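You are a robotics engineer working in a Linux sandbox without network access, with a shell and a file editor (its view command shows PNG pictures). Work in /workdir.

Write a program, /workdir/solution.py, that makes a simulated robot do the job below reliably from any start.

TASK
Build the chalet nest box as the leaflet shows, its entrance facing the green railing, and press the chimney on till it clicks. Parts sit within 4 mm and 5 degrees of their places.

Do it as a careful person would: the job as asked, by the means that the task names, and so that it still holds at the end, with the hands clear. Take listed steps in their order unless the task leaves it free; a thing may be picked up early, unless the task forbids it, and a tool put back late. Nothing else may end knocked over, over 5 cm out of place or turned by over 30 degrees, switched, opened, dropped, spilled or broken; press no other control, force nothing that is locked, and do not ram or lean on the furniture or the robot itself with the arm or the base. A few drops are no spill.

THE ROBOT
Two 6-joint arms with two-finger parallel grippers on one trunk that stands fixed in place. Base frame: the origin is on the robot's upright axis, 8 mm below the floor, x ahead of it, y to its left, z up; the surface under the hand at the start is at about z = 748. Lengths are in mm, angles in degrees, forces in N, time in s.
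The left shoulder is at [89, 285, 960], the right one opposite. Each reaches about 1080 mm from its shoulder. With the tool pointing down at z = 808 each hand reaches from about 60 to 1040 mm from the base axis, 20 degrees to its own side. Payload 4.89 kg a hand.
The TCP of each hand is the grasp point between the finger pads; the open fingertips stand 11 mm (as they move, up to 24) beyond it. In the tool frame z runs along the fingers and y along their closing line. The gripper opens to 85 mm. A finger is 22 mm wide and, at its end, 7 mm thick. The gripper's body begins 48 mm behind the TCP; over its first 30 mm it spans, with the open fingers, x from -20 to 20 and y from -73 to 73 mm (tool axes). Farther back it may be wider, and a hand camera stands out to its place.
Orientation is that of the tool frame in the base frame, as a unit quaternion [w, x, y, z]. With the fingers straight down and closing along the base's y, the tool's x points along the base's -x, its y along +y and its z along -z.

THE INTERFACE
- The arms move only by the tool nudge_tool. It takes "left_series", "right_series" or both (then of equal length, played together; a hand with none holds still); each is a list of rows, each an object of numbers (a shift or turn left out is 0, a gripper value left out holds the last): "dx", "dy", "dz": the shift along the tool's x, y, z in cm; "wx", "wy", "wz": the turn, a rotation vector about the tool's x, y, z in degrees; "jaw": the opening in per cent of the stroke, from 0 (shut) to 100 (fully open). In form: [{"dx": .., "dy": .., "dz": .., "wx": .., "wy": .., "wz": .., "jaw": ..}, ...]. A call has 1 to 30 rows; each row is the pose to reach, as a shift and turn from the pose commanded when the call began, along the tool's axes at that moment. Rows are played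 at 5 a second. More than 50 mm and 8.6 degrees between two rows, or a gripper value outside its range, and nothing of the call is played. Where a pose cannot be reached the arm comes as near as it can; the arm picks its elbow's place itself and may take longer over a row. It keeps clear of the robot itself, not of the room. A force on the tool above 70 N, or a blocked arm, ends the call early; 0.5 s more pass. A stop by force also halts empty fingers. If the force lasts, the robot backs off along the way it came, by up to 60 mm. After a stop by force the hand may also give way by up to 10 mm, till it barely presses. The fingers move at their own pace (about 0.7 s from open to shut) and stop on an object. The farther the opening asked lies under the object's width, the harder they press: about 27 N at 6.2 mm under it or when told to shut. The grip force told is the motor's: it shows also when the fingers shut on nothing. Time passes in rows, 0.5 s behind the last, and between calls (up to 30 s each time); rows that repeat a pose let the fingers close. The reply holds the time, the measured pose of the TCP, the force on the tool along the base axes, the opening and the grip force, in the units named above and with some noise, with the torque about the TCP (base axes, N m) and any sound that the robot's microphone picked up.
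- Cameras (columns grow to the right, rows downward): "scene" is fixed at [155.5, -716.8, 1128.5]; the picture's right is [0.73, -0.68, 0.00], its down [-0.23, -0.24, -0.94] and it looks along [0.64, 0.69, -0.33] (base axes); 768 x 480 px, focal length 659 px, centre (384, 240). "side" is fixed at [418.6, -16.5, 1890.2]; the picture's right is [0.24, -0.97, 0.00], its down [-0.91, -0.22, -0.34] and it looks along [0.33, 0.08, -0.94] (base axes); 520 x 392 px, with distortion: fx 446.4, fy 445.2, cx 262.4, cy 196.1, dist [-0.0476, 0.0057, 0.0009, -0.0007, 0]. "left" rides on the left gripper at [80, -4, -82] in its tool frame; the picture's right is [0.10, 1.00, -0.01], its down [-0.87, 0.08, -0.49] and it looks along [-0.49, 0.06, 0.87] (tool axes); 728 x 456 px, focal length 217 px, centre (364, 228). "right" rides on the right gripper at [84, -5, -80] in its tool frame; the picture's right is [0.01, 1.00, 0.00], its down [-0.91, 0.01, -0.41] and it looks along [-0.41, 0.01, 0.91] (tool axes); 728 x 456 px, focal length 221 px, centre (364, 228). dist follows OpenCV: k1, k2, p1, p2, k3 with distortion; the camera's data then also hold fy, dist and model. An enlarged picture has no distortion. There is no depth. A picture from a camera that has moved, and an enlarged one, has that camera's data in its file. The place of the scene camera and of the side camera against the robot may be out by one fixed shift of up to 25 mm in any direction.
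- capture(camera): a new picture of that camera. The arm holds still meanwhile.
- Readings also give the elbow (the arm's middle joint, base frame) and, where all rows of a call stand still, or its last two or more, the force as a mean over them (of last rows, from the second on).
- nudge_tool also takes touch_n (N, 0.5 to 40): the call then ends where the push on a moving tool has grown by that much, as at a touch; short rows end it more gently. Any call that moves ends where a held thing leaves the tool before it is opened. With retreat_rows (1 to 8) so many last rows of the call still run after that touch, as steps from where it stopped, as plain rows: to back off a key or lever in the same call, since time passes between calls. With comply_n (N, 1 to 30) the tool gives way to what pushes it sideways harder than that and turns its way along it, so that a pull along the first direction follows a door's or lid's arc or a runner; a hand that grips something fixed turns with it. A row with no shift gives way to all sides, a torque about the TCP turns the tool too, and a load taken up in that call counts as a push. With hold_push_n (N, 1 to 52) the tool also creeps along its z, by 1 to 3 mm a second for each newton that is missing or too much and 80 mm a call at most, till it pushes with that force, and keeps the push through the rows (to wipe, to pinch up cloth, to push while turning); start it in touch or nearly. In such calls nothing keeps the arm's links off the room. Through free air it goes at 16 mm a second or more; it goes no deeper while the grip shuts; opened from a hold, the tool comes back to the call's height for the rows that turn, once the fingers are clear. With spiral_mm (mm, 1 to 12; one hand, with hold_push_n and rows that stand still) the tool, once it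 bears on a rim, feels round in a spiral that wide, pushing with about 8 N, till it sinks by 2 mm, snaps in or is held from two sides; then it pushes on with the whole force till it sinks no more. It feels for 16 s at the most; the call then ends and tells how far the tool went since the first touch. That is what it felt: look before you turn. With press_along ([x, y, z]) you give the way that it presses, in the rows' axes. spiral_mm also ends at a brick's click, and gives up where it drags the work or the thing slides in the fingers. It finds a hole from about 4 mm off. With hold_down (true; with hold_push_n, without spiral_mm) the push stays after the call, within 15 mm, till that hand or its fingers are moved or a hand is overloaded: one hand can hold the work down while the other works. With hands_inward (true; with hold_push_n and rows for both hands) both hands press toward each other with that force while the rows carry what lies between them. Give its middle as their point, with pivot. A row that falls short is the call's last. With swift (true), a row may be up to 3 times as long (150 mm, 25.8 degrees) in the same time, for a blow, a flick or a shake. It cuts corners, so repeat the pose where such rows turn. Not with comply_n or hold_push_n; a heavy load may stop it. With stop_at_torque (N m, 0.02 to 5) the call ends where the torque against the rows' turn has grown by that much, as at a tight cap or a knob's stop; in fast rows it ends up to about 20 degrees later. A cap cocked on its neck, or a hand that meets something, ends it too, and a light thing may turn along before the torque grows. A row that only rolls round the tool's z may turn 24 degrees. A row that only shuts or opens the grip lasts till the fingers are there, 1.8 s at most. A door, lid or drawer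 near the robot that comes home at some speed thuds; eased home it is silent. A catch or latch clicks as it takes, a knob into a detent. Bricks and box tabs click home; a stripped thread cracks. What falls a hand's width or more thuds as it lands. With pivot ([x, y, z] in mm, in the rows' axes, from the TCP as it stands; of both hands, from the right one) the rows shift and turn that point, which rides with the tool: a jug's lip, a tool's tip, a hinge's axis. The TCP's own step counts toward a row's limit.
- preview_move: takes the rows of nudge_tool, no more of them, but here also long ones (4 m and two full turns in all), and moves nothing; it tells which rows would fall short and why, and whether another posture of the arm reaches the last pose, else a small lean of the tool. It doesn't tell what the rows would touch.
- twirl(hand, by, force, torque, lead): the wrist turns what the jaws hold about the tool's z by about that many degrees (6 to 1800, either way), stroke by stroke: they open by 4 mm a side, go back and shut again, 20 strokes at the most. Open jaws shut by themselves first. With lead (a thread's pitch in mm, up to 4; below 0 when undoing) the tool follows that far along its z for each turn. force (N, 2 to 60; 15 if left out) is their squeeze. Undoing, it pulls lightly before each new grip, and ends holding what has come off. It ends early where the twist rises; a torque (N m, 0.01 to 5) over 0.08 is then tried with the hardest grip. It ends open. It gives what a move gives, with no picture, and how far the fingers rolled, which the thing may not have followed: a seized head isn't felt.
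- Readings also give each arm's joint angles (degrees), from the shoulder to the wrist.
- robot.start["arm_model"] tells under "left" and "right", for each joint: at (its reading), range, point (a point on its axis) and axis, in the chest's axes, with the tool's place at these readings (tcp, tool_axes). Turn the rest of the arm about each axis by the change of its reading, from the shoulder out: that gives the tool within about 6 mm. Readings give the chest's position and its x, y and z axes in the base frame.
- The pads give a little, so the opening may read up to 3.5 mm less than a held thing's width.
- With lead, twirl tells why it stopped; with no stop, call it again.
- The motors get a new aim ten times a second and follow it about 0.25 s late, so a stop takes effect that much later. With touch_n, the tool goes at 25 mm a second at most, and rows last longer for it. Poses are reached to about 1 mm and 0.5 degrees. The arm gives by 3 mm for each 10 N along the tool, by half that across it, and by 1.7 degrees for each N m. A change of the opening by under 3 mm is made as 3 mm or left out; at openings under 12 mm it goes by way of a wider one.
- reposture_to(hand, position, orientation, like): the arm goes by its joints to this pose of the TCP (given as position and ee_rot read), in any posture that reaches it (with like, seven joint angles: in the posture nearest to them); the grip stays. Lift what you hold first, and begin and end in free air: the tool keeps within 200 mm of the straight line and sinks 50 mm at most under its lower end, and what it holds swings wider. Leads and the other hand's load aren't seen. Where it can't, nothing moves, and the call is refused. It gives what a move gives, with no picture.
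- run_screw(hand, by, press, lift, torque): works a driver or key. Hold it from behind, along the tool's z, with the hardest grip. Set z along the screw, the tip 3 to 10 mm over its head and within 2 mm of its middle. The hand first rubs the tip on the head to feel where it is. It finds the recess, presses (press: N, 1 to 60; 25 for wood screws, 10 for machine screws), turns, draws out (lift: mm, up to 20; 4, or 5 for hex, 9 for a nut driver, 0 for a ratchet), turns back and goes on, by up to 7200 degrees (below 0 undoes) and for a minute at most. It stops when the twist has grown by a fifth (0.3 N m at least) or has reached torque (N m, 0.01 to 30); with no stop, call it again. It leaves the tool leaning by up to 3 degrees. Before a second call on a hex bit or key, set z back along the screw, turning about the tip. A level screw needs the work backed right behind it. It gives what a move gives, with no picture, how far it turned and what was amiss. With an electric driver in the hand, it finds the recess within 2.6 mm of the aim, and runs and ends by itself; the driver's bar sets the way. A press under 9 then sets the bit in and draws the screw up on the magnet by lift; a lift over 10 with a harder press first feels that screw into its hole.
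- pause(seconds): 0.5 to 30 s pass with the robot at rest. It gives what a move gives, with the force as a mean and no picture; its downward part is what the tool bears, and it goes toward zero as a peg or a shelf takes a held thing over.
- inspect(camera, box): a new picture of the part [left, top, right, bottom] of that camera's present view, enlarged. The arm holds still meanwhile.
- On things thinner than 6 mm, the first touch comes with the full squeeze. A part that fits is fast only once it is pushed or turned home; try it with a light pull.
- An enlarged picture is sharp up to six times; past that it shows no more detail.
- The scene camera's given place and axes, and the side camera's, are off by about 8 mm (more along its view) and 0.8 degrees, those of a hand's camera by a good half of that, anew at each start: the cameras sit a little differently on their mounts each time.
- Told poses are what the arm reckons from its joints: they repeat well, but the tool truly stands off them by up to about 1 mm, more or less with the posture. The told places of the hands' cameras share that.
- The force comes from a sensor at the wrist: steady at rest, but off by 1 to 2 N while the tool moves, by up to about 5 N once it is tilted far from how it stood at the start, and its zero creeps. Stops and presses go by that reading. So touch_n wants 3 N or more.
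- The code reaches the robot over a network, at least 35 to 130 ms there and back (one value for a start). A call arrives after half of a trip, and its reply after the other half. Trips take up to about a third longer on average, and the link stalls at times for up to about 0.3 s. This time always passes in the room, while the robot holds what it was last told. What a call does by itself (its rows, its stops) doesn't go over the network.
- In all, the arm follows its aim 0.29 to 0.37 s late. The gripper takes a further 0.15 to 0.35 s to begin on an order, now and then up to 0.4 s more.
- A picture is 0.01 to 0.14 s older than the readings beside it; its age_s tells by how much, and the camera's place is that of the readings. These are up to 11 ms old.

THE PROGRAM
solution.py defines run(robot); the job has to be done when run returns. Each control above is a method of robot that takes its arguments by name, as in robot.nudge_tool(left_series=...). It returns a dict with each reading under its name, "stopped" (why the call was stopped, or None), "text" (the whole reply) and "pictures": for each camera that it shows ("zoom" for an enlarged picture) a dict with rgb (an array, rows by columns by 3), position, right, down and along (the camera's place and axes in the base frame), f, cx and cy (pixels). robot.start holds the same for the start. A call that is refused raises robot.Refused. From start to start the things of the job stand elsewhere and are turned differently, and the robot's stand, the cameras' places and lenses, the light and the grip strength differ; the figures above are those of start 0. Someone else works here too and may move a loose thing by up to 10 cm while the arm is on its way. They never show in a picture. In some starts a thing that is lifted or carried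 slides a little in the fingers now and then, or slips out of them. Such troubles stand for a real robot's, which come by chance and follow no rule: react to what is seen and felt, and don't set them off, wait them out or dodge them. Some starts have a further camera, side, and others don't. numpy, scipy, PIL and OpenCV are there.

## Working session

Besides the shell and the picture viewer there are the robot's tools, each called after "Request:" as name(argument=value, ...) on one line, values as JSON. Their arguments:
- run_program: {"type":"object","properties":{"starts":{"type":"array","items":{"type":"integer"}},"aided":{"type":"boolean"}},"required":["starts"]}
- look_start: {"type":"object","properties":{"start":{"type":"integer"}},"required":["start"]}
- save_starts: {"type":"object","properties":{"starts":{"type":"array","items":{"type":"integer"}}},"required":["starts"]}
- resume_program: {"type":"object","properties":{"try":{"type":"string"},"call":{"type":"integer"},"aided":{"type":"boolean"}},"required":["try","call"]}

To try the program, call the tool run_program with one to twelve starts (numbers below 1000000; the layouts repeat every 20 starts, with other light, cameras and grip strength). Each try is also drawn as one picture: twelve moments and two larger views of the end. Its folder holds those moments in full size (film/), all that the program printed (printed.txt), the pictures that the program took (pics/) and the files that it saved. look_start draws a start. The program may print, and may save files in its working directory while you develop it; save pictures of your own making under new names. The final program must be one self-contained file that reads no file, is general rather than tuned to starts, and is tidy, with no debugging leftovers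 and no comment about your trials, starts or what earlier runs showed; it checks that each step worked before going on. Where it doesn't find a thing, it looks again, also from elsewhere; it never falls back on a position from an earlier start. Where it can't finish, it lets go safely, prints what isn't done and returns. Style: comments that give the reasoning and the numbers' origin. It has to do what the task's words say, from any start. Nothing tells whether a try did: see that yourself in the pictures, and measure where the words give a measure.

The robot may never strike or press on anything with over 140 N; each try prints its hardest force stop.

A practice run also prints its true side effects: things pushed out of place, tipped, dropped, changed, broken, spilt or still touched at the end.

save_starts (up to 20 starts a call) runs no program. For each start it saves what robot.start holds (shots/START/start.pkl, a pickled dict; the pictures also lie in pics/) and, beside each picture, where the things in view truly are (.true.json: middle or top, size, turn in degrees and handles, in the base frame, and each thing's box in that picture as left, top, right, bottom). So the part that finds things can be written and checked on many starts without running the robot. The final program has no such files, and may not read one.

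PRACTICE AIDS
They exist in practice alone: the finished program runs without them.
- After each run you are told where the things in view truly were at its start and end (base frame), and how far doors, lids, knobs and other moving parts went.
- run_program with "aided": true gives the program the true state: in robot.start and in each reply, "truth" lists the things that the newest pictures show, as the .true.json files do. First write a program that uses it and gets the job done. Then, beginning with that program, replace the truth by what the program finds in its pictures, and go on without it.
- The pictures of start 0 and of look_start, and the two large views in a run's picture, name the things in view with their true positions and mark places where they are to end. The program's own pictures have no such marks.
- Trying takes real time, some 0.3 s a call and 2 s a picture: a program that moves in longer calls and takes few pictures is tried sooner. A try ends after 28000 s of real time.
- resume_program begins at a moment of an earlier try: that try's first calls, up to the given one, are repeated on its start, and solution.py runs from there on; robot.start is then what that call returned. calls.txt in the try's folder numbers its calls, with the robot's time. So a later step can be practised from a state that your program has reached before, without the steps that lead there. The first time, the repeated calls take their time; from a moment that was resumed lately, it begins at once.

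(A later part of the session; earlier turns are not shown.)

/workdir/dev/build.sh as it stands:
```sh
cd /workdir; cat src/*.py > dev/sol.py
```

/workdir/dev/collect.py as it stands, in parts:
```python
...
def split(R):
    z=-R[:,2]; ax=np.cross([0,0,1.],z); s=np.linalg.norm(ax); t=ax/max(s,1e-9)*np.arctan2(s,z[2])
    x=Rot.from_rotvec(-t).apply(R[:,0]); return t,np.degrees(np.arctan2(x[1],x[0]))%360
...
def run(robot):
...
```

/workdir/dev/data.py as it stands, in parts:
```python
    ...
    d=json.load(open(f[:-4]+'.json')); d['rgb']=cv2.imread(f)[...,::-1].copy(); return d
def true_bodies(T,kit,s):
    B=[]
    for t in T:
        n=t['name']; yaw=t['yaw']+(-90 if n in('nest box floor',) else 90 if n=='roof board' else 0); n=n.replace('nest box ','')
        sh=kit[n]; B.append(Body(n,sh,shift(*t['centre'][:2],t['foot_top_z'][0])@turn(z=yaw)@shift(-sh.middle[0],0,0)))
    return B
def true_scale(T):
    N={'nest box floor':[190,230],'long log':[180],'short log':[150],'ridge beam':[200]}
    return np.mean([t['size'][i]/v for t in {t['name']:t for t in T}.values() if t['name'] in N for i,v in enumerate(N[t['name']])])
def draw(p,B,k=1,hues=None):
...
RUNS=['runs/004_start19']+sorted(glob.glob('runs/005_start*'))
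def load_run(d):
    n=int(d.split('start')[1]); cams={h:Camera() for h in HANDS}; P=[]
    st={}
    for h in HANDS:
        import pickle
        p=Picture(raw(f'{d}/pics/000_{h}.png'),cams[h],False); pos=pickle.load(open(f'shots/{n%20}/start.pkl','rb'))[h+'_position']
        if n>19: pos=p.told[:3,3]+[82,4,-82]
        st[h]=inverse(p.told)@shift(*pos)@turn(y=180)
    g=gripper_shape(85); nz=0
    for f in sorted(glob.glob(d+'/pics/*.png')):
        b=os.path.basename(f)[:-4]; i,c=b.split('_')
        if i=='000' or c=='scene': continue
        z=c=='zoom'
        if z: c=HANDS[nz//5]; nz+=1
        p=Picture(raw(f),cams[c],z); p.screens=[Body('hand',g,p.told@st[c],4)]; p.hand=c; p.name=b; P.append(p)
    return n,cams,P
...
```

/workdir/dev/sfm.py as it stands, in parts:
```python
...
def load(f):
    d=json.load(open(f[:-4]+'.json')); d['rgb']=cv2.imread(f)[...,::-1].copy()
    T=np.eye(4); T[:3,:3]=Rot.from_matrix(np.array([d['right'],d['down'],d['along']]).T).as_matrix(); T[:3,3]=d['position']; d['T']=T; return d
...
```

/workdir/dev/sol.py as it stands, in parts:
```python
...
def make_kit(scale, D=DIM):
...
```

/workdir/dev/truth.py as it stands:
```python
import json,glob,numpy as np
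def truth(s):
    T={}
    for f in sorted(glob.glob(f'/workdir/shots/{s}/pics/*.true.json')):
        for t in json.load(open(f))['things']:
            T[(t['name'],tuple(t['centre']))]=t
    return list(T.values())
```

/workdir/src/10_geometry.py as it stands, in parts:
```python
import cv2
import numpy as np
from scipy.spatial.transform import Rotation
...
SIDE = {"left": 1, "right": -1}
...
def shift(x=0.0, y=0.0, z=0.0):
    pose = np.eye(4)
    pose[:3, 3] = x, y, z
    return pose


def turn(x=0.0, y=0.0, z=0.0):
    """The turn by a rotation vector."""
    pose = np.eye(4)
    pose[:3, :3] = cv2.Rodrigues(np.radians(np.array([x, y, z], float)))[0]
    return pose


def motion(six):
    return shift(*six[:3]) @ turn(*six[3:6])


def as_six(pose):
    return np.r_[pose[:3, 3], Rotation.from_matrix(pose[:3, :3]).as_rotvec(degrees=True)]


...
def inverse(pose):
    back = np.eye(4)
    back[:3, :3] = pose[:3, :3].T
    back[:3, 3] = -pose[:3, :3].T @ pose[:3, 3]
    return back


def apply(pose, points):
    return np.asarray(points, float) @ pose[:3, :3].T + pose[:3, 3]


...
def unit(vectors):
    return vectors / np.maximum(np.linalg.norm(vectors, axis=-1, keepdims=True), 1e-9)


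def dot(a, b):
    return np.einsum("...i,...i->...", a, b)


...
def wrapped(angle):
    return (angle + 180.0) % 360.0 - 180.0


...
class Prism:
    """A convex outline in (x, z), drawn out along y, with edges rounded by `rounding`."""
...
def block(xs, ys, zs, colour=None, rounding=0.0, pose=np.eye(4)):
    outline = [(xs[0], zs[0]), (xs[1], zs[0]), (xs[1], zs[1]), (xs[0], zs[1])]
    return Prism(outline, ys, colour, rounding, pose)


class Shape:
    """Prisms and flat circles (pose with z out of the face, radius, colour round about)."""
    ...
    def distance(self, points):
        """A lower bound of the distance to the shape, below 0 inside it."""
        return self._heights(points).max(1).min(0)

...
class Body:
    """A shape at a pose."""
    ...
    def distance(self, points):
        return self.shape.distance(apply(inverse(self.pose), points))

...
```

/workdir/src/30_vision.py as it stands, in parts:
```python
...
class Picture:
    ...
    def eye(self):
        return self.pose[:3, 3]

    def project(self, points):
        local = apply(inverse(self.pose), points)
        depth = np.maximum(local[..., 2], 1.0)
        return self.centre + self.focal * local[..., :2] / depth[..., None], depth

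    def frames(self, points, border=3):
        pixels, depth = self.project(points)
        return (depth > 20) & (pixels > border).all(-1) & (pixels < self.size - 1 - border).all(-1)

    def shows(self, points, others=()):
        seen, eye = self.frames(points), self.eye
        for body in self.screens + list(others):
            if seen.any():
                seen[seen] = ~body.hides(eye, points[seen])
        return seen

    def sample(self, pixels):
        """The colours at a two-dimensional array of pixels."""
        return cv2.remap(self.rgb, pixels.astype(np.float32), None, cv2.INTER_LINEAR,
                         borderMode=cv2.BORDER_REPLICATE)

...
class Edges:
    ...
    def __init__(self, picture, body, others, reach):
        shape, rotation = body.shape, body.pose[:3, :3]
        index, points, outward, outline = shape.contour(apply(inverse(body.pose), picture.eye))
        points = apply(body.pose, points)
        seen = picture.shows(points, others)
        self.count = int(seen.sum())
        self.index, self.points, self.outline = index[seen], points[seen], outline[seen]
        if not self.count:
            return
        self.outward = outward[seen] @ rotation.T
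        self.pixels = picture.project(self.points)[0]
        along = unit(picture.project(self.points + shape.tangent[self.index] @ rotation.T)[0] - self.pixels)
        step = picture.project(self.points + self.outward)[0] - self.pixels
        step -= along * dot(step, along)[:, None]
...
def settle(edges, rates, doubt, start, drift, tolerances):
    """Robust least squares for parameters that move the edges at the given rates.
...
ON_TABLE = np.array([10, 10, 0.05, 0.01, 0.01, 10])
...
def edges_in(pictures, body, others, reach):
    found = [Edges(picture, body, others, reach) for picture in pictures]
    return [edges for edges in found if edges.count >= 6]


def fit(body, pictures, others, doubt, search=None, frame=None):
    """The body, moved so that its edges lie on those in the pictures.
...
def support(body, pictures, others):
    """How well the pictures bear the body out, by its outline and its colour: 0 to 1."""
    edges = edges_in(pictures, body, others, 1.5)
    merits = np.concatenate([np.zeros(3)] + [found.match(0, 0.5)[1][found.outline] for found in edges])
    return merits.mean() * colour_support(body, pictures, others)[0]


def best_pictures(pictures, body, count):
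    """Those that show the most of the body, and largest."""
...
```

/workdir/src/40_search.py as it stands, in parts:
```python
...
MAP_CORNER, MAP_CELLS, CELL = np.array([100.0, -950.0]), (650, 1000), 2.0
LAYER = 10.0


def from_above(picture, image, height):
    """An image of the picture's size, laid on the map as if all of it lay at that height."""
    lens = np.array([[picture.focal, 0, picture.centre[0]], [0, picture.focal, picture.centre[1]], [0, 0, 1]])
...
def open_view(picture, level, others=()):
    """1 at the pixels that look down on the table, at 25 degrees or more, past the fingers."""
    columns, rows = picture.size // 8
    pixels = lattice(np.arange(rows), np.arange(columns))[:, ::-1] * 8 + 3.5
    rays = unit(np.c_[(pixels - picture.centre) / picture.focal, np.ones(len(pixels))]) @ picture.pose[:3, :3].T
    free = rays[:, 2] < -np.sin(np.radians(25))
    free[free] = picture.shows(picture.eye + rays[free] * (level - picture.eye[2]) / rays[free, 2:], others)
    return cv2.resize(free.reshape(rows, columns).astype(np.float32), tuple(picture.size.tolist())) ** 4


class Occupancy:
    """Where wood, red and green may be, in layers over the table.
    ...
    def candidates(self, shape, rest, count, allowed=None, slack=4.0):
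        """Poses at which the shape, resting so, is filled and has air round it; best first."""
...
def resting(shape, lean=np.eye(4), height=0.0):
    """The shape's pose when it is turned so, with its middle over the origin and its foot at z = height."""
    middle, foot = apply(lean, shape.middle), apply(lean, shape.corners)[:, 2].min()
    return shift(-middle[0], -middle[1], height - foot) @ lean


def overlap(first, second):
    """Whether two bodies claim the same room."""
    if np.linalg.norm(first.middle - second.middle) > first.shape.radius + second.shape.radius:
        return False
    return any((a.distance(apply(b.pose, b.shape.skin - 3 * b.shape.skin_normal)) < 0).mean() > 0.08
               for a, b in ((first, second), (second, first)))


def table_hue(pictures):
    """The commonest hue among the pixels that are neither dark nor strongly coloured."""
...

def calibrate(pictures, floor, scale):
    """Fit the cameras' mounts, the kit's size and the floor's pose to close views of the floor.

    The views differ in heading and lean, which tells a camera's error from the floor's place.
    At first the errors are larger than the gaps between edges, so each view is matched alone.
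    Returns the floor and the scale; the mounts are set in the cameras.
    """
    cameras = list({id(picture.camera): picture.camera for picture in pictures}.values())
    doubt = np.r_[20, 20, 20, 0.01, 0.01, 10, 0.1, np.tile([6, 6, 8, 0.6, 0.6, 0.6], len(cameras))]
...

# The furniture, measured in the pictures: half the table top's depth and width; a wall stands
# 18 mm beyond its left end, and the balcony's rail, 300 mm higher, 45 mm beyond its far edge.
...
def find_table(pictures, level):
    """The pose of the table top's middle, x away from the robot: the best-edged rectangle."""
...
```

View /workdir/v/a.jpg

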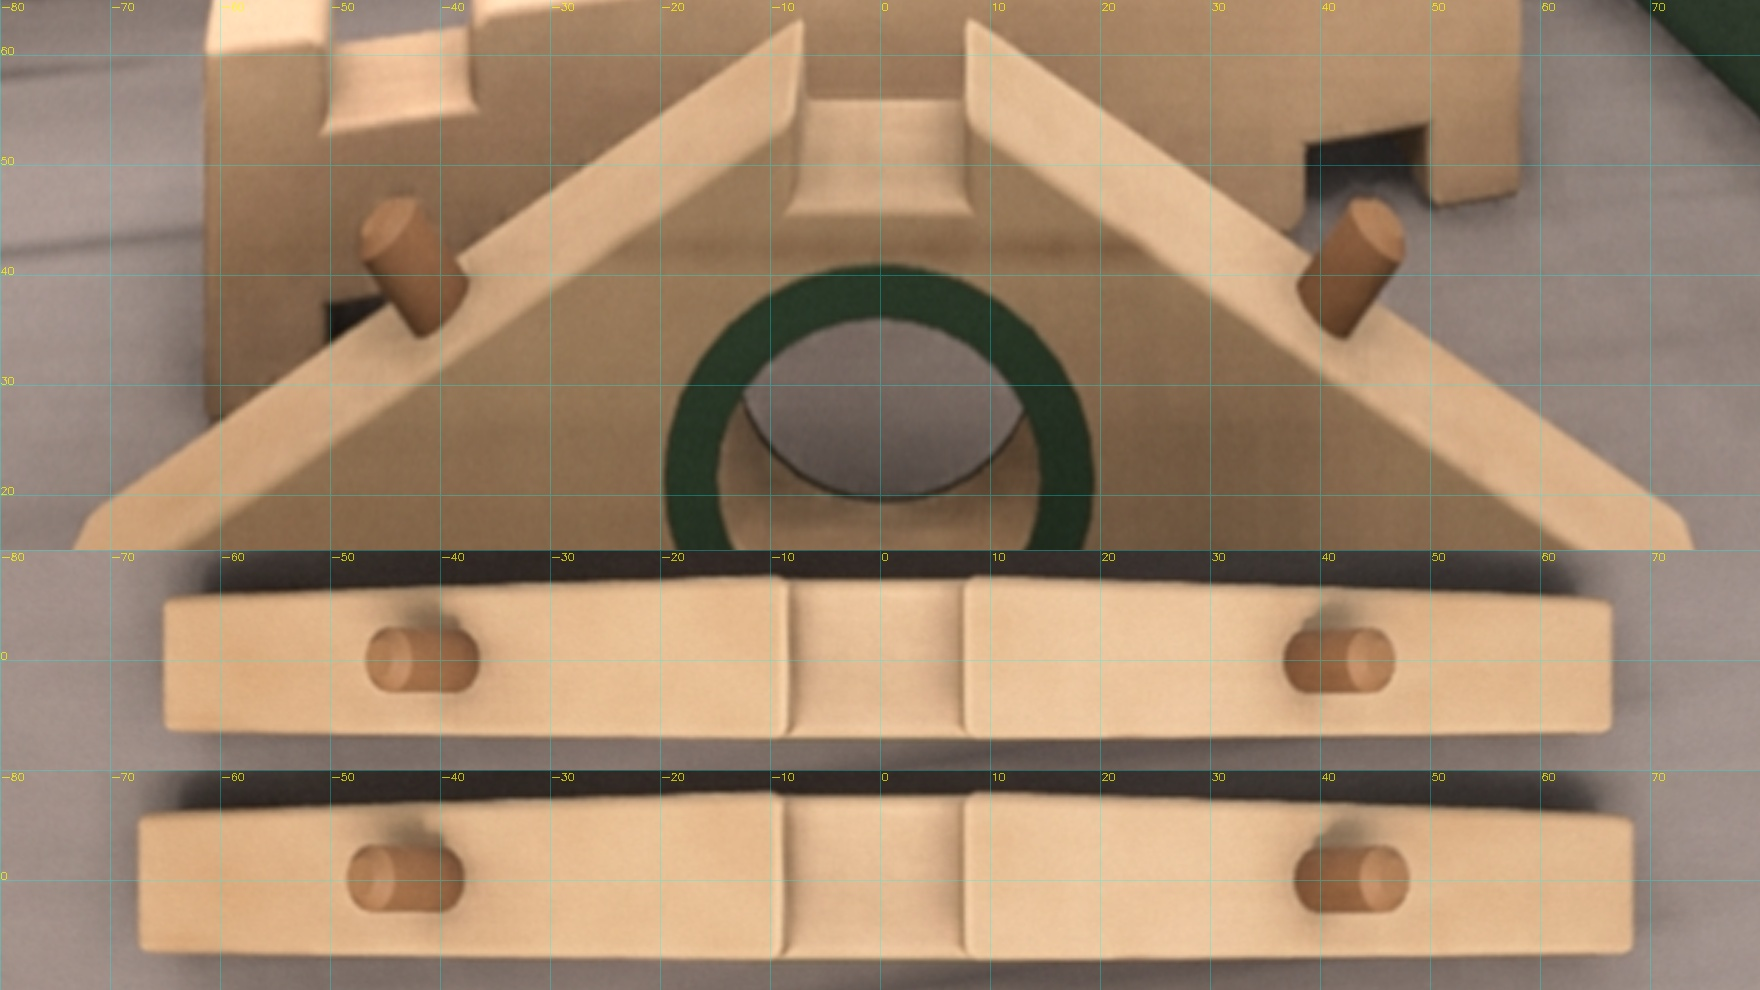

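```bash
cd /workdir && cat > src/20_kit.py <<'E'
# ======================================================================================
# The kit.  Its sizes were measured in rectified close pictures and are given for a kit whose
# long logs are 180 mm long; a kit is larger or smaller as a whole, by a factor that is
# measured at the start.  Each part has x along it, y across it and z up from its foot.
# ======================================================================================

# A hue is (log red/green, log green/blue), less that of the grey table.  Each material has a
# sector of that plane: (least and most strength, least and most angle).  The sectors are wide,
# since light and paint vary; parts are told apart by their shape.
SECTORS = {"pale": (0.075, 0.50, 8, 112), "brown": (0.15, 1.00, 8, 82), "red": (0.24, 1.50, -30, 36),
           "green": (0.12, 1.00, 112, 195), "grey": (-1.0, 0.12, -400, 400)}
COLOURS = list(SECTORS)

THICK = (-7.0, 7.0)                    # logs, gables and ridge beam alike
NOTCH_HALF, NOTCH_DEPTH = 7.8, 10.2    # so a joint has 0.8 mm of play to either side
LOG_HEIGHT = 40.0
CORNER_X, CORNER_Y = 68.0, 55.0        # the walls' crossings, from the middle of the box
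DECK = 26.0                            # the floor's top; its railing stands at +x
PITCH, APEX = 35.0, 64.7               # a gable's slopes, and the height at which they would meet
PEG_DOWN, PEG_LENGTH = 49.0, 9.0       # a peg stands square to the slope, so far down from the apex
RING_HEIGHT, RING_RADIUS = 27.3, 16.5  # the green ring round the entrance, on both faces
RIDGE_SEAT, RIDGE_NOTCH, RIDGE_HEIGHT, TENON = 51.0, 6.0, 32.0, 13.0
HOLE_Y, BATTEN_Y = 22.0, -6.0          # from a roof board's middle toward the ridge


class Kit:
    """The parts' shapes at one scale, and the leaflet's steps."""

    def __init__(self, scale):
        self.scale = scale
        gable = self._gable()
        self.shapes = {"floor": self._floor(), "long log": self._log(90, CORNER_X, "brown"),
                       "short log": self._log(75, CORNER_Y, "pale"), "entrance gable": gable,
                       "plain gable": gable, "ridge beam": self._ridge(), "roof board": self._board(),
                       "chimney": self._chimney()}
        self.steps = [(kind, self.scaled(place)) for kind, place in self._leaflet()]

    def scaled(self, pose):
        return shift(*pose[:3, 3] * (self.scale - 1)) @ pose

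    def body(self, kind, pose):
        return Body(kind, self.shapes[kind], pose)

    @staticmethod
    def _leaflet():
        """Each part with its place on the floor, in order; each course lies half a log higher."""
        sides = [shift(y=way * CORNER_Y) for way in (1, -1)]
        ends = [shift(x=way * CORNER_X) @ turn(z=90) for way in (1, -1)]
        for course in range(5):
            for wall in ends if course % 2 else sides:
                yield "short log" if course % 2 else "long log", shift(z=DECK + course * LOG_HEIGHT / 2) @ wall
        eaves = shift(z=DECK + 5 * LOG_HEIGHT / 2)
        yield "entrance gable", eaves @ ends[0]
        yield "plain gable", eaves @ ends[1]
        ridge = eaves @ shift(z=RIDGE_SEAT - RIDGE_NOTCH)
        yield "ridge beam", ridge
        for yaw in (0, 180):
            yield "roof board", eaves @ shift(z=APEX) @ turn(z=yaw) @ turn(x=PITCH) @ shift(y=-PEG_DOWN - HOLE_Y)
        yield "chimney", ridge @ shift(z=RIDGE_HEIGHT)

    def _bar(self, xs, ys, zs, colour, rounding=0.0, pose=np.eye(4)):
        return block(*np.array([xs, ys, zs]) * self.scale, colour, rounding, self.scaled(pose))

    def _beside_notches(self, half, notch, *looks):
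        spans = [(-half, -notch - NOTCH_HALF), (NOTCH_HALF - notch, notch - NOTCH_HALF), (notch + NOTCH_HALF, half)]
        return [self._bar(span, THICK, *looks) for span in spans]

    def _at_notches(self, notch, *looks):
        return [self._bar((x - NOTCH_HALF, x + NOTCH_HALF), THICK, *looks) for x in (-notch, notch)]

    def _log(self, half, notch, colour):
        return Shape(self._beside_notches(half, notch, (0, LOG_HEIGHT), colour, 2)
                     + self._at_notches(notch, (NOTCH_DEPTH, LOG_HEIGHT - NOTCH_DEPTH), colour, 0.3))

    def _floor(self):
        prisms = [self._bar((-100, 130), (-95, 95), (2, DECK), "brown", 2.5),
                  self._bar((118.5, 125.5), (-85, 85), (49, 53), "green", 0.5)]
        prisms += [self._bar((119, 123), (y - 4.5, y + 4.5), (DECK, 49), "green") for y in range(-80, 81, 20)]
        for way in (1, -1):    # the sills are the upper halves of short logs
            sill = shift(way * CORNER_X, 0, DECK) @ turn(z=90)
            prisms += self._beside_notches(75, CORNER_Y, (0, LOG_HEIGHT / 2), "pale", 2, sill)
            prisms += self._at_notches(CORNER_Y, (0, LOG_HEIGHT / 2 - NOTCH_DEPTH), "pale", 0.3, sill)
        return Shape(prisms)

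    def _gable(self):
        prisms = self._beside_notches(75, CORNER_Y, (0, NOTCH_DEPTH), "pale", 1)
        prisms.append(self._bar((-NOTCH_HALF, NOTCH_HALF), THICK, (NOTCH_DEPTH, RIDGE_SEAT), "pale", 0.3))
        slope = [(x, APEX - x * np.tan(np.radians(PITCH))) for x in (75, NOTCH_HALF)]
        half = np.array([(NOTCH_HALF, NOTCH_DEPTH), (75, NOTCH_DEPTH)] + slope) * self.scale
        for way in (1, -1):
            peg = shift(z=APEX) @ turn(y=way * PITCH) @ shift(x=way * PEG_DOWN)
            prisms += [Prism(half * [way, 1], np.array(THICK) * self.scale, "pale", 1),
                       self._bar((-3, 3), (-3, 3), (0, PEG_LENGTH), "brown", 2.5, peg)]
        return Shape(prisms)

    def _ridge(self):
        return Shape(self._beside_notches(100, CORNER_X, (0, RIDGE_NOTCH), "green", 1)
                     + [self._bar((-100, 100), THICK, (RIDGE_NOTCH, RIDGE_HEIGHT), "green", 1),
                        self._bar((-5, 5), (-5, 5), (RIDGE_HEIGHT, RIDGE_HEIGHT + TENON), "brown", 1.5)])

    def _board(self):
        holes = [(self.scaled(shift(way * CORNER_X, HOLE_Y, 8)), 4 * self.scale, "red") for way in (1, -1)]
        return Shape([self._bar((-100, 100), (-58, 58), (0, 8), "red", 0.5),
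                      self._bar((-85, 85), np.add(THICK, BATTEN_Y), (8, 22), "brown", 1.5)], holes)

    def _chimney(self):
        return Shape([self._bar((-14, 14), (-14, 14), (0, 33), "grey", 0.8),
                      self._bar((-16, 16), (-16, 16), (33, 37), "red", 0.8)])


def fingertip(gap):
    """How far the fingertips stand beyond the TCP: they swing on 57 mm links, 11 to 24 mm."""
    return np.sqrt(57.0 ** 2 - (gap / 2 - 6.0) ** 2) - 33.0


def gripper_shape(gap):
    """The gripper in the tool frame, as measured in a picture taken along its x."""
    inner, tip = gap / 2, fingertip(gap)
    prisms = [block((-37, 37), (-40, 40), (-200, -85)), block((-16, 16), (-30, 30), (-85, -49))]
    for way in (90, -90):
        finger = [(inner, tip), (inner + 7.5, tip), (inner + 12, tip - 36), (inner, tip - 36)]
        knuckle = [(inner, tip - 36), (inner + 12, tip - 36), (inner + 31, tip - 42), (68 + gap / 17, -68),
                   (60, -85), (min(inner, 6), -85), (min(inner, 6), -70)]
        prisms += [Prism(finger, (-11, 11), pose=turn(z=way)), Prism(knuckle, (-18, 18), pose=turn(z=way))]
    return Shape(prisms, visible=False)


E
python - <<'E'
import re
s=open('/workdir/src/40_search.py').read()
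a=s.index('def calibrate('); b=s.index('# The furniture')
s=s[:a]+'''def features(picture):
    """Rays (in the camera's axes) through a picture's marked points, and their descriptions."""
    grey = cv2.cvtColor(picture.rgb, cv2.COLOR_RGB2GRAY).astype(np.uint8)
    finder = cv2.SIFT_create(1200, contrastThreshold=0.012, enable_precise_upscale=True)
    points, looks = finder.detectAndCompute(grey, None)
    rays = picture.rays(np.array([point.pt for point in points]))
    free = picture.shows(apply(picture.pose, 300 * rays))
    return rays[free], np.sqrt(looks / looks.sum(1, keepdims=True))[free]


def calibrate(pictures):
    """Set the cameras' mounts so that rays to the same marks meet; return the table's height.

    A hand camera sits up to a centimetre off its told place, a joint has 0.8 mm of play.  The
    wood's grain and the leaflet's print serve as marks, so nothing need be recognised yet.
    """
    marks, pairs = [features(picture) for picture in pictures], []
    for i, j in itertools.combinations(range(len(pictures)), 2):
        unlike = 1 - marks[i][1] @ marks[j][1].T
        mate, nearest = unlike.argmin(1), np.partition(unlike, 1, axis=1)
        sure = (nearest[:, 0] < 0.55 * nearest[:, 1]) & (unlike.argmin(0)[mate] == np.arange(len(mate)))
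        pairs.append((np.tile([i, j], (sure.sum(), 1)), np.stack([marks[i][0][sure], marks[j][0][mate[sure]]], 1)))
    views, rays = map(np.concatenate, zip(*pairs))
    cameras = cameras_of(pictures)

    def sight_lines(mounts):
        for camera, mount in zip(cameras, mounts.reshape(-1, 6)):
            camera.mount = motion(mount)
        poses = np.array([picture.pose for picture in pictures])[views]
        return poses[..., :3, 3], np.einsum("...ij,...j->...i", poses[..., :3, :3], rays)

    def misses(mounts):
        """By how many pixels the two rays of each pair pass each other."""
        eyes, ways = sight_lines(mounts)
        normals = np.cross((eyes[:, 0] - eyes[:, 1])[:, None], ways)
        return pictures[0].focal * dot(normals[:, 0], ways[:, 1]) / np.linalg.norm(normals, axis=(1, 2))

    firmness = np.tile(MOUNT_DOUBT, len(cameras)) ** -2.0
    mounts = np.zeros(len(firmness))
    for tolerance in (6, 4, 3, 2, 1.5, 1, 0.7, 0.5, 0.4, 0.4):
        miss = misses(mounts)
        rates = np.array([(misses(mounts + 0.001 * one) - miss) / 0.001 for one in np.eye(len(mounts))])
        weighted = rates * (tolerance / (tolerance ** 2 + miss ** 2)) ** 2
        mounts -= np.linalg.solve(weighted @ rates.T + np.diag(firmness), weighted @ miss + firmness * mounts)

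    good = np.abs(misses(mounts)) < 0.7
    eyes, ways = (part[good] for part in sight_lines(mounts))
    across = np.cross(ways[:, 1], np.cross(ways[:, 0], ways[:, 1]))
    heights = eyes[:, 0, 2] + ways[:, 0, 2] * dot(eyes[:, 1] - eyes[:, 0], across) / dot(ways[:, 0], across)
    levels = np.arange(TOLD_LEVEL - 28, TOLD_LEVEL + 20, 0.5)
    return levels[np.exp(-0.5 * ((heights - levels[:, None]) / 2) ** 2).sum(1).argmax()]


def adjust(pictures, bodies, kit, reaches):
    """Refine the mounts, the table's height, the kit's size and the parts' places together."""
    cameras = cameras_of(pictures)
    doubt = np.r_[5, 0.05, np.tile(MOUNT_DOUBT / 3, len(cameras)), np.tile([5, 5, 5], len(bodies))]
    drift = np.zeros(len(doubt))
    mounts, places = np.split(np.arange(2, len(doubt)), [6 * len(cameras)])
    mounts, places = mounts.reshape(-1, 6), places.reshape(-1, 3)
    for reach in reaches:
        edges, rates = [], []
        for body, place in zip(bodies, places):
            for found in edges_in(best_pictures(pictures, body, 8), body, without(bodies, body), reach):
                rate = np.zeros((found.count, len(doubt)))
                rate[:, [*place, 0]] = found.rates(body.pose)[:, [0, 1, 5, 2]]
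                rate[:, 1] = dot(found.points - body.pose[:3, 3], found.outward)
                rate[:, mounts[cameras.index(found.picture.camera)]] = -found.rates(found.picture.pose)
                edges.append(found)
                rates.append(rate)
        change = settle(edges, rates, doubt, 0 * drift, drift, reach / np.array([3, 3, 4, 5]))
        drift += change
        kit = Kit(kit.scale * (1 + change[1]))
        bodies = [kit.body(body.kind, body.pose @ shift(x, y, change[0]) @ turn(z=yaw))
                  for body, (x, y, yaw) in zip(bodies, change[places])]
        for camera, mount in zip(cameras, change[mounts]):
            camera.mount = camera.mount @ motion(mount)
    return bodies, kit


def find_floor(pictures, occupancy):
    """The floor, with the kit of its size, and how well the pictures bear it out."""
    kits, found = [Kit(scale) for scale in (1.0, 0.92, 0.96, 1.04, 1.08)], [(0, None, None)]
    for pose in occupancy.candidates(kits[0].shapes["floor"], shift(x=-15), 3, slack=12):
        views = best_pictures(pictures, kits[0].body("floor", pose), 4)
        for kit in kits:
            floor = fit(kit.body("floor", pose), views, [], [10, 10, 2, 0.01, 0.01, 10], (16, 16, 0, 0, 0, 6))
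            found.append((support(floor, views, []), floor, kit))
        if max(one[0] for one in found) > 0.35:
            break
    return max(found, key=lambda one: one[0])


def ring_shade(gable, pictures, others, scale):
    """The red in the ring's place over the red beside it: about 1 if plain, 0.4 at the entrance."""
    ratios = []
    for picture, way in itertools.product(pictures, (1, -1)):
        face = gable.pose @ shift(0, way * THICK[1] * scale, RING_HEIGHT * scale) @ turn(x=-90 * way)
        if dot(unit(picture.eye - face[:3, 3]), face[:3, 2]) > 0.25:
            spokes = np.array([turn(z=angle)[:3, 0] for angle in range(0, 360, 20)]) * scale
            ring, beside = apply(face, spokes * RING_RADIUS), apply(face, spokes * (RING_RADIUS + 8))
            seen = picture.shows(ring, others) & picture.shows(beside, others)
            reds = picture.sample(picture.project(np.array([ring, beside]))[0])[..., 0]
            ratios += list((reds[0] / (reds[1] + 1))[seen])
    return np.median(ratios) if len(ratios) > 5 else None


def find_parts(pictures, occupancy, kit, wanted, known, leans, allowed=None):
    """Parts of the wanted kinds, resting in one of the given ways, that are not yet known."""
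    trials = []
    for kind in sorted({kind.replace("entrance", "plain") for kind in wanted}):
        shape = kit.shapes[kind]
        count = sum(kit.shapes[one] is shape for one in wanted)
        for lean in leans:
            for pose in occupancy.candidates(shape, resting(shape, lean), 2 * count + 4, allowed):
                body = kit.body(kind, pose)
                views = best_pictures(pictures, body, 4)
                body = fit(body, views, known, ON_TABLE, (8, 4, 0, 0, 0, 400 / shape.radius))
                trials.append((support(body, views, known), body, views))
    # The best are taken first.  What they hide no longer counts against the others.
    found, wanted = [], list(wanted)
    while trials:
        trials.sort(key=lambda trial: trial[0])
        score, body, _ = trials.pop()
        if score < SURE:
            break
        if "gable" in body.kind:
            shade = ring_shade(body, best_pictures(pictures, body, 10), known + found, kit.scale)
            if shade is None:
                continue
            body.kind = "entrance gable" if shade < 0.8 else "plain gable"
        if body.kind in wanted and not any(overlap(body, other) for other in known):
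            wanted.remove(body.kind)
            found.append(body)
            trials = [(support(one, views, known + found) if near(one, body) else score, one, views)
                      for score, one, views in trials if not overlap(one, body)]
    return found


'''+s[b:]
s=s.replace('''    if np.linalg.norm(first.middle - second.middle) > first.shape.radius + second.shape.radius:
        return False
    return any((a.distance(apply(b.pose, b.shape.skin - 3 * b.shape.skin_normal)) < 0).mean() > 0.08
               for a, b in ((first, second), (second, first)))
''','''    return near(first, second) and any(
        (a.distance(apply(b.pose, b.shape.skin - 3 * b.shape.skin_normal)) < 0).mean() > 0.08
        for a, b in ((first, second), (second, first)))


def near(first, second):
    return np.linalg.norm(first.middle - second.middle) < first.shape.radius + second.shape.radius


def without(bodies, body):
    return [other for other in bodies if other is not body]


def cameras_of(pictures):
    return list(dict.fromkeys(picture.camera for picture in pictures))
''')
s=s.replace("LAYER = 10.0\n","LAYER = 10.0\nTOLD_LEVEL = 748.0\nMOUNT_DOUBT = np.array([5, 5, 7, 0.5, 0.5, 0.5])\nSURE = 0.3\n")
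s=s.replace("rays = unit(np.c_[(pixels - picture.centre) / picture.focal, np.ones(len(pixels))]) @ picture.pose[:3, :3].T","rays = picture.rays(pixels) @ picture.pose[:3, :3].T")
open('/workdir/src/40_search.py','w').write(s)
s=open('/workdir/src/30_vision.py').read()
s=s.replace('''    def frames(self''','''    def rays(self, pixels):
        return unit(np.c_[(pixels - self.centre) / self.focal, np.ones(len(pixels))])

    def frames(self''')
s=s.replace("self.count = int(seen.sum())","self.picture, self.count = picture, int(seen.sum())")
open('/workdir/src/30_vision.py','w').write(s)
s=open('/workdir/src/10_geometry.py').read()
s=s.replace("import cv2\n","import itertools\n\nimport cv2\n",1)
open('/workdir/src/10_geometry.py','w').write(s)
s=open('/workdir/dev/data.py').read()
s=s.replace("def true_bodies","def make_kit(s): return Kit(s).shapes\ndef true_bodies",1)
s=s.replace("if n>19: pos=p.told[:3,3]+[82,4,-82]","if n>19: q=json.load(open(f'{d}/pics/00{5 if h==\"left\" else 6}_{h}.json'))['position']; q0=json.load(open(f'{d}/pics/00{2 if h==\"left\" else 3}_{h}.json'))['position']; sg=SIDE[h]; oy=sg*(q[0]-700); ox=sg*(q[1]-q0[1]+oy); pos=p.told[:3,3]+[ox,-oy,1090-q0[2]]")
s=s.replace("p.told@st[c],4)","p.told@st[c],2.5)")
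open('/workdir/dev/data.py','w').write(s)
E
cat > dev/t_det.py <<'E'
from data import *
import time,pickle
for d in RUNS[int(sys.argv[1])::int(sys.argv[2])]:
    n,cams,P=load_run(d); P=P[:14]; T=truth(n%20); s=true_scale(T); TB=true_bodies(T,make_kit(s),s); t=[time.time()]; tz=TB[0].pose[2,3]
    for h,c in cams.items(): c.grey[False]=table_hue([p for p in P if p.hand==h])
    lv=calibrate(P); t.append(time.time()); oc=Occupancy(P,lv); t.append(time.time())
    sp,fl,kit=find_floor(P,oc); (fl,),kit=adjust(P,[fl],kit,(4,2.5)); t.append(time.time()); s1=kit.scale; z1=fl.pose[2,3]; oc.level=z1
    B=find_parts(P,oc,kit,[k for k,_ in kit.steps],[fl],[np.eye(4)]); t.append(time.time())
    B,kit=adjust(P,[fl]+B,kit,(3,2)); t.append(time.time())
    E=[]; bad=[]
    for tb in TB:
        c=[b for b in B if b.kind==tb.kind and np.linalg.norm(b.middle-tb.middle)<5]
        if not c: bad.append(tb.kind); continue
        e=as_six(inverse(tb.pose)@c[0].pose); E.append([e[0],e[1],e[5] if tb.kind in('floor','roof board') else wrapped(2*e[5])/2])
    sup={}
    for b in B: sup[b.kind]=min(sup.get(b.kind,1),support(b,best_pictures(P,b,4),without(B,b)))
    print(n,'z %.1f %.1f %.1f s %.3f %.3f sp %.2f'%(lv-tz,z1-tz,B[0].pose[2,3]-tz,s1/s,kit.scale/s,sp),len(B),bad,np.abs(E).max(0).round(1),' '.join('%s %.2f'%(k[:2],sup[k]) for k in sorted(sup)),[round(float(ring_shade(b,best_pictures(P,b,10),without(B,b),s) or -1),2) for b in B if 'gable' in b.kind],np.diff(t).round(),flush=True)
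    pickle.dump(dict(mount={h:c.mount for h,c in cams.items()},grey={h:c.grey for h,c in cams.items()},scale=kit.scale,B=[(b.kind,b.pose) for b in B],table=find_table(P,z1)),open(f'dev/w{n}.pkl','wb'))
E
export OMP_NUM_THREADS=1; sh dev/build.sh; python dev/t_det.py 0 2 & python dev/t_det.py 1 2; wait
```

```text
0 z 0.0 -0.4 -0.7 s 1.003 1.001 sp 0.41 15 ['short log', 'short log', 'entrance gable', 'plain gable'] [  1.6   1.5 179.9] ch 0.51 fl 0.59 lo 0.72 ri 0.71 ro 0.49 sh 0.35 [] [ 2.  1.  2. 35.  1.]
19 z -0.5 -1.9 -1.8 s 1.001 1.000 sp 0.51 15 ['long log', 'entrance gable'] [1.8 1.8 0.6] ch 0.62 fl 0.58 lo 0.79 pl 0.63 ri 0.88 ro 0.81 sh 0.75 [1.0] [ 2.  1.  2. 39.  1.]
numpy/_core/fromnumeric.py:3860: RuntimeWarning: Mean of empty slice.
  return _methods._mean(a, axis=axis, dtype=dtype,
numpy/_core/_methods.py:144: RuntimeWarning: invalid value encountered in scalar divide
  ret = ret.dtype.type(ret / rcount)
Traceback (most recent call last):
  File "/workdir/dev/t_det.py", line 17, in <module>
    print(n,'z %.1f %.1f %.1f s %.3f %.3f sp %.2f'%(lv-tz,z1-tz,B[0].pose[2,3]-tz,s1/s,kit.scale/s,sp),len(B),bad,np.abs(E).max(0).round(1),' '.join('%s %.2f'%(k[:2],sup[k]) for k in sorted(sup)),[round(float(ring_shade(b,best_pictures(P,b,10),without(B,b),s) or -1),2) for b in B if 'gable' in b.kind],np.diff(t).round(),flush=True)
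                                                                                                                  ~~~~~~~~~~~~~^^^
ValueError: zero-size array to reduction operation maximum which has no identity
Traceback (most recent call last):
  File "/workdir/dev/t_det.py", line 17, in <module>
    print(n,'z %.1f %.1f %.1f s %.3f %.3f sp %.2f'%(lv-tz,z1-tz,B[0].pose[2,3]-tz,s1/s,kit.scale/s,sp),len(B),bad,np.abs(E).max(0).round(1),' '.join('%s %.2f'%(k[:2],sup[k]) for k in sorted(sup)),[round(float(ring_shade(b,best_pictures(P,b,10),without(B,b),s) or -1),2) for b in B if 'gable' in b.kind],np.diff(t).round(),flush=True)
                                                                                                                  ~~~~~~~~~~~~~^^^
ValueError: zero-size array to reduction operation maximum which has no identity
```

```bash
cd /workdir && cat > dev/t2.py <<'E'
from data import *
import cProfile,pstats
ims=[]
for d in RUNS[1:4]:
    n,cams,P=load_run(d); P=P[:14]; T=truth(n%20); s=true_scale(T); TB=true_bodies(T,make_kit(s),s); tz=TB[0].pose[2,3]
    for h,c in cams.items(): c.grey[False]=table_hue([p for p in P if p.hand==h])
    lv=calibrate(P); oc=Occupancy(P,lv); print(n,lv-tz,s,[c.grey for c in cams.values()])
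    sp,fl,kit=find_floor(P,oc); print(sp,kit.scale,as_six(inverse(TB[0].pose)@fl.pose).round(1))
    print([(b.kind[:2],round(float(support(b,best_pictures(P,b,4),without(TB,b))),2)) for b in TB])
    ims.append((oc.cells[1][150:550,150:850,[0,2,1]]*255).astype(np.uint8))
    if n==0:
        ims.append(cv2.resize(draw(P[1],TB),(700,400)))
        cProfile.run('find_parts(P,oc,Kit(s),[k for k,_ in kit.steps],[fl],[np.eye(4)])','/tmp/p'); pstats.Stats('/tmp/p').strip_dirs().sort_stats('cumtime').print_stats(9)
cv2.imwrite('v/a.png',np.vstack([np.hstack(ims[:2]),np.hstack(ims[2:])]))
E
python dev/t2.py | grep -v '^$'
```

```text
0 0.0 0.9820305110602593 [{False: array([0.03612757, 0.06223392], dtype=float32)}, {False: array([-0.01648378,  0.13829803], dtype=float32)}]
0.40712904171362296 1.0 [-2.2 -0.3 -1.8  0.  -0.  -0.1]
[('fl', 0.53), ('lo', 0.84), ('lo', 0.64), ('sh', 0.66), ('sh', 0.69), ('lo', 0.59), ('lo', 0.66), ('sh', 0.47), ('sh', 0.65), ('lo', 0.67), ('lo', 0.71), ('en', 0.51), ('pl', 0.68), ('ri', 0.59), ('ro', 0.69), ('ro', 0.74)]
Mon Jan  4 08:14:59 2027    /tmp/p
         1356576 function calls (1356525 primitive calls) in 33.309 seconds
   Ordered by: cumulative time
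   List reduced from 268 to 9 due to restriction <9>
   ncalls  tottime  percall  cumtime  percall filename:lineno(function)
        1    0.000    0.000   33.309   33.309 {built-in method builtins.exec}
        1    0.000    0.000   33.309   33.309 <string>:1(<module>)
        1    0.003    0.003   33.181   33.181 sol.py:865(find_parts)
        6    0.530    0.088   31.533    5.255 sol.py:687(candidates)
     4566   20.672    0.005   28.232    0.006 sol.py:680(at)
    16732    0.032    0.000    7.562    0.000 fromnumeric.py:2241(clip)
    21642    0.017    0.000    7.547    0.000 fromnumeric.py:51(_wrapfunc)
    15784    0.012    0.000    7.507    0.000 {method 'clip' of 'numpy.ndarray' objects}
    16732    7.469    0.000    7.497    0.000 _methods.py:98(_clip)
1 31.5 0.9906000508517672 [{False: array([0.09254193, 0.06627059], dtype=float32)}, {False: array([0.10443449, 0.01828527], dtype=float32)}]
0.06245460876136541 0.92 [-287.9  724.5   30.1   -0.     0.   151.3]
[('fl', 0.53), ('lo', 0.72), ('lo', 0.77), ('sh', 0.72), ('sh', 0.6), ('lo', 0.79), ('lo', 0.72), ('sh', 0.65), ('sh', 0.61), ('lo', 0.79), ('lo', 0.59), ('en', 0.72), ('pl', 0.72), ('ri', 0.65), ('ro', 0.64), ('ro', 0.8)]
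2 28.5 1.038972285786931 [{False: array([0.0439868 , 0.03651643], dtype=float32)}, {False: array([0.00056767, 0.06507707], dtype=float32)}]
0.028527661978154983 1.0 [-648.1 -310.7   26.5    0.     0.     0.8]
[('fl', 0.52), ('lo', 0.72), ('lo', 0.73), ('sh', 0.6), ('sh', 0.64), ('lo', 0.57), ('lo', 0.67), ('sh', 0.67), ('sh', 0.71), ('lo', 0.61), ('lo', 0.63), ('en', 0.71), ('pl', 0.62), ('ri', 0.55), ('ro', 0.71), ('ro', 0.78)]
```

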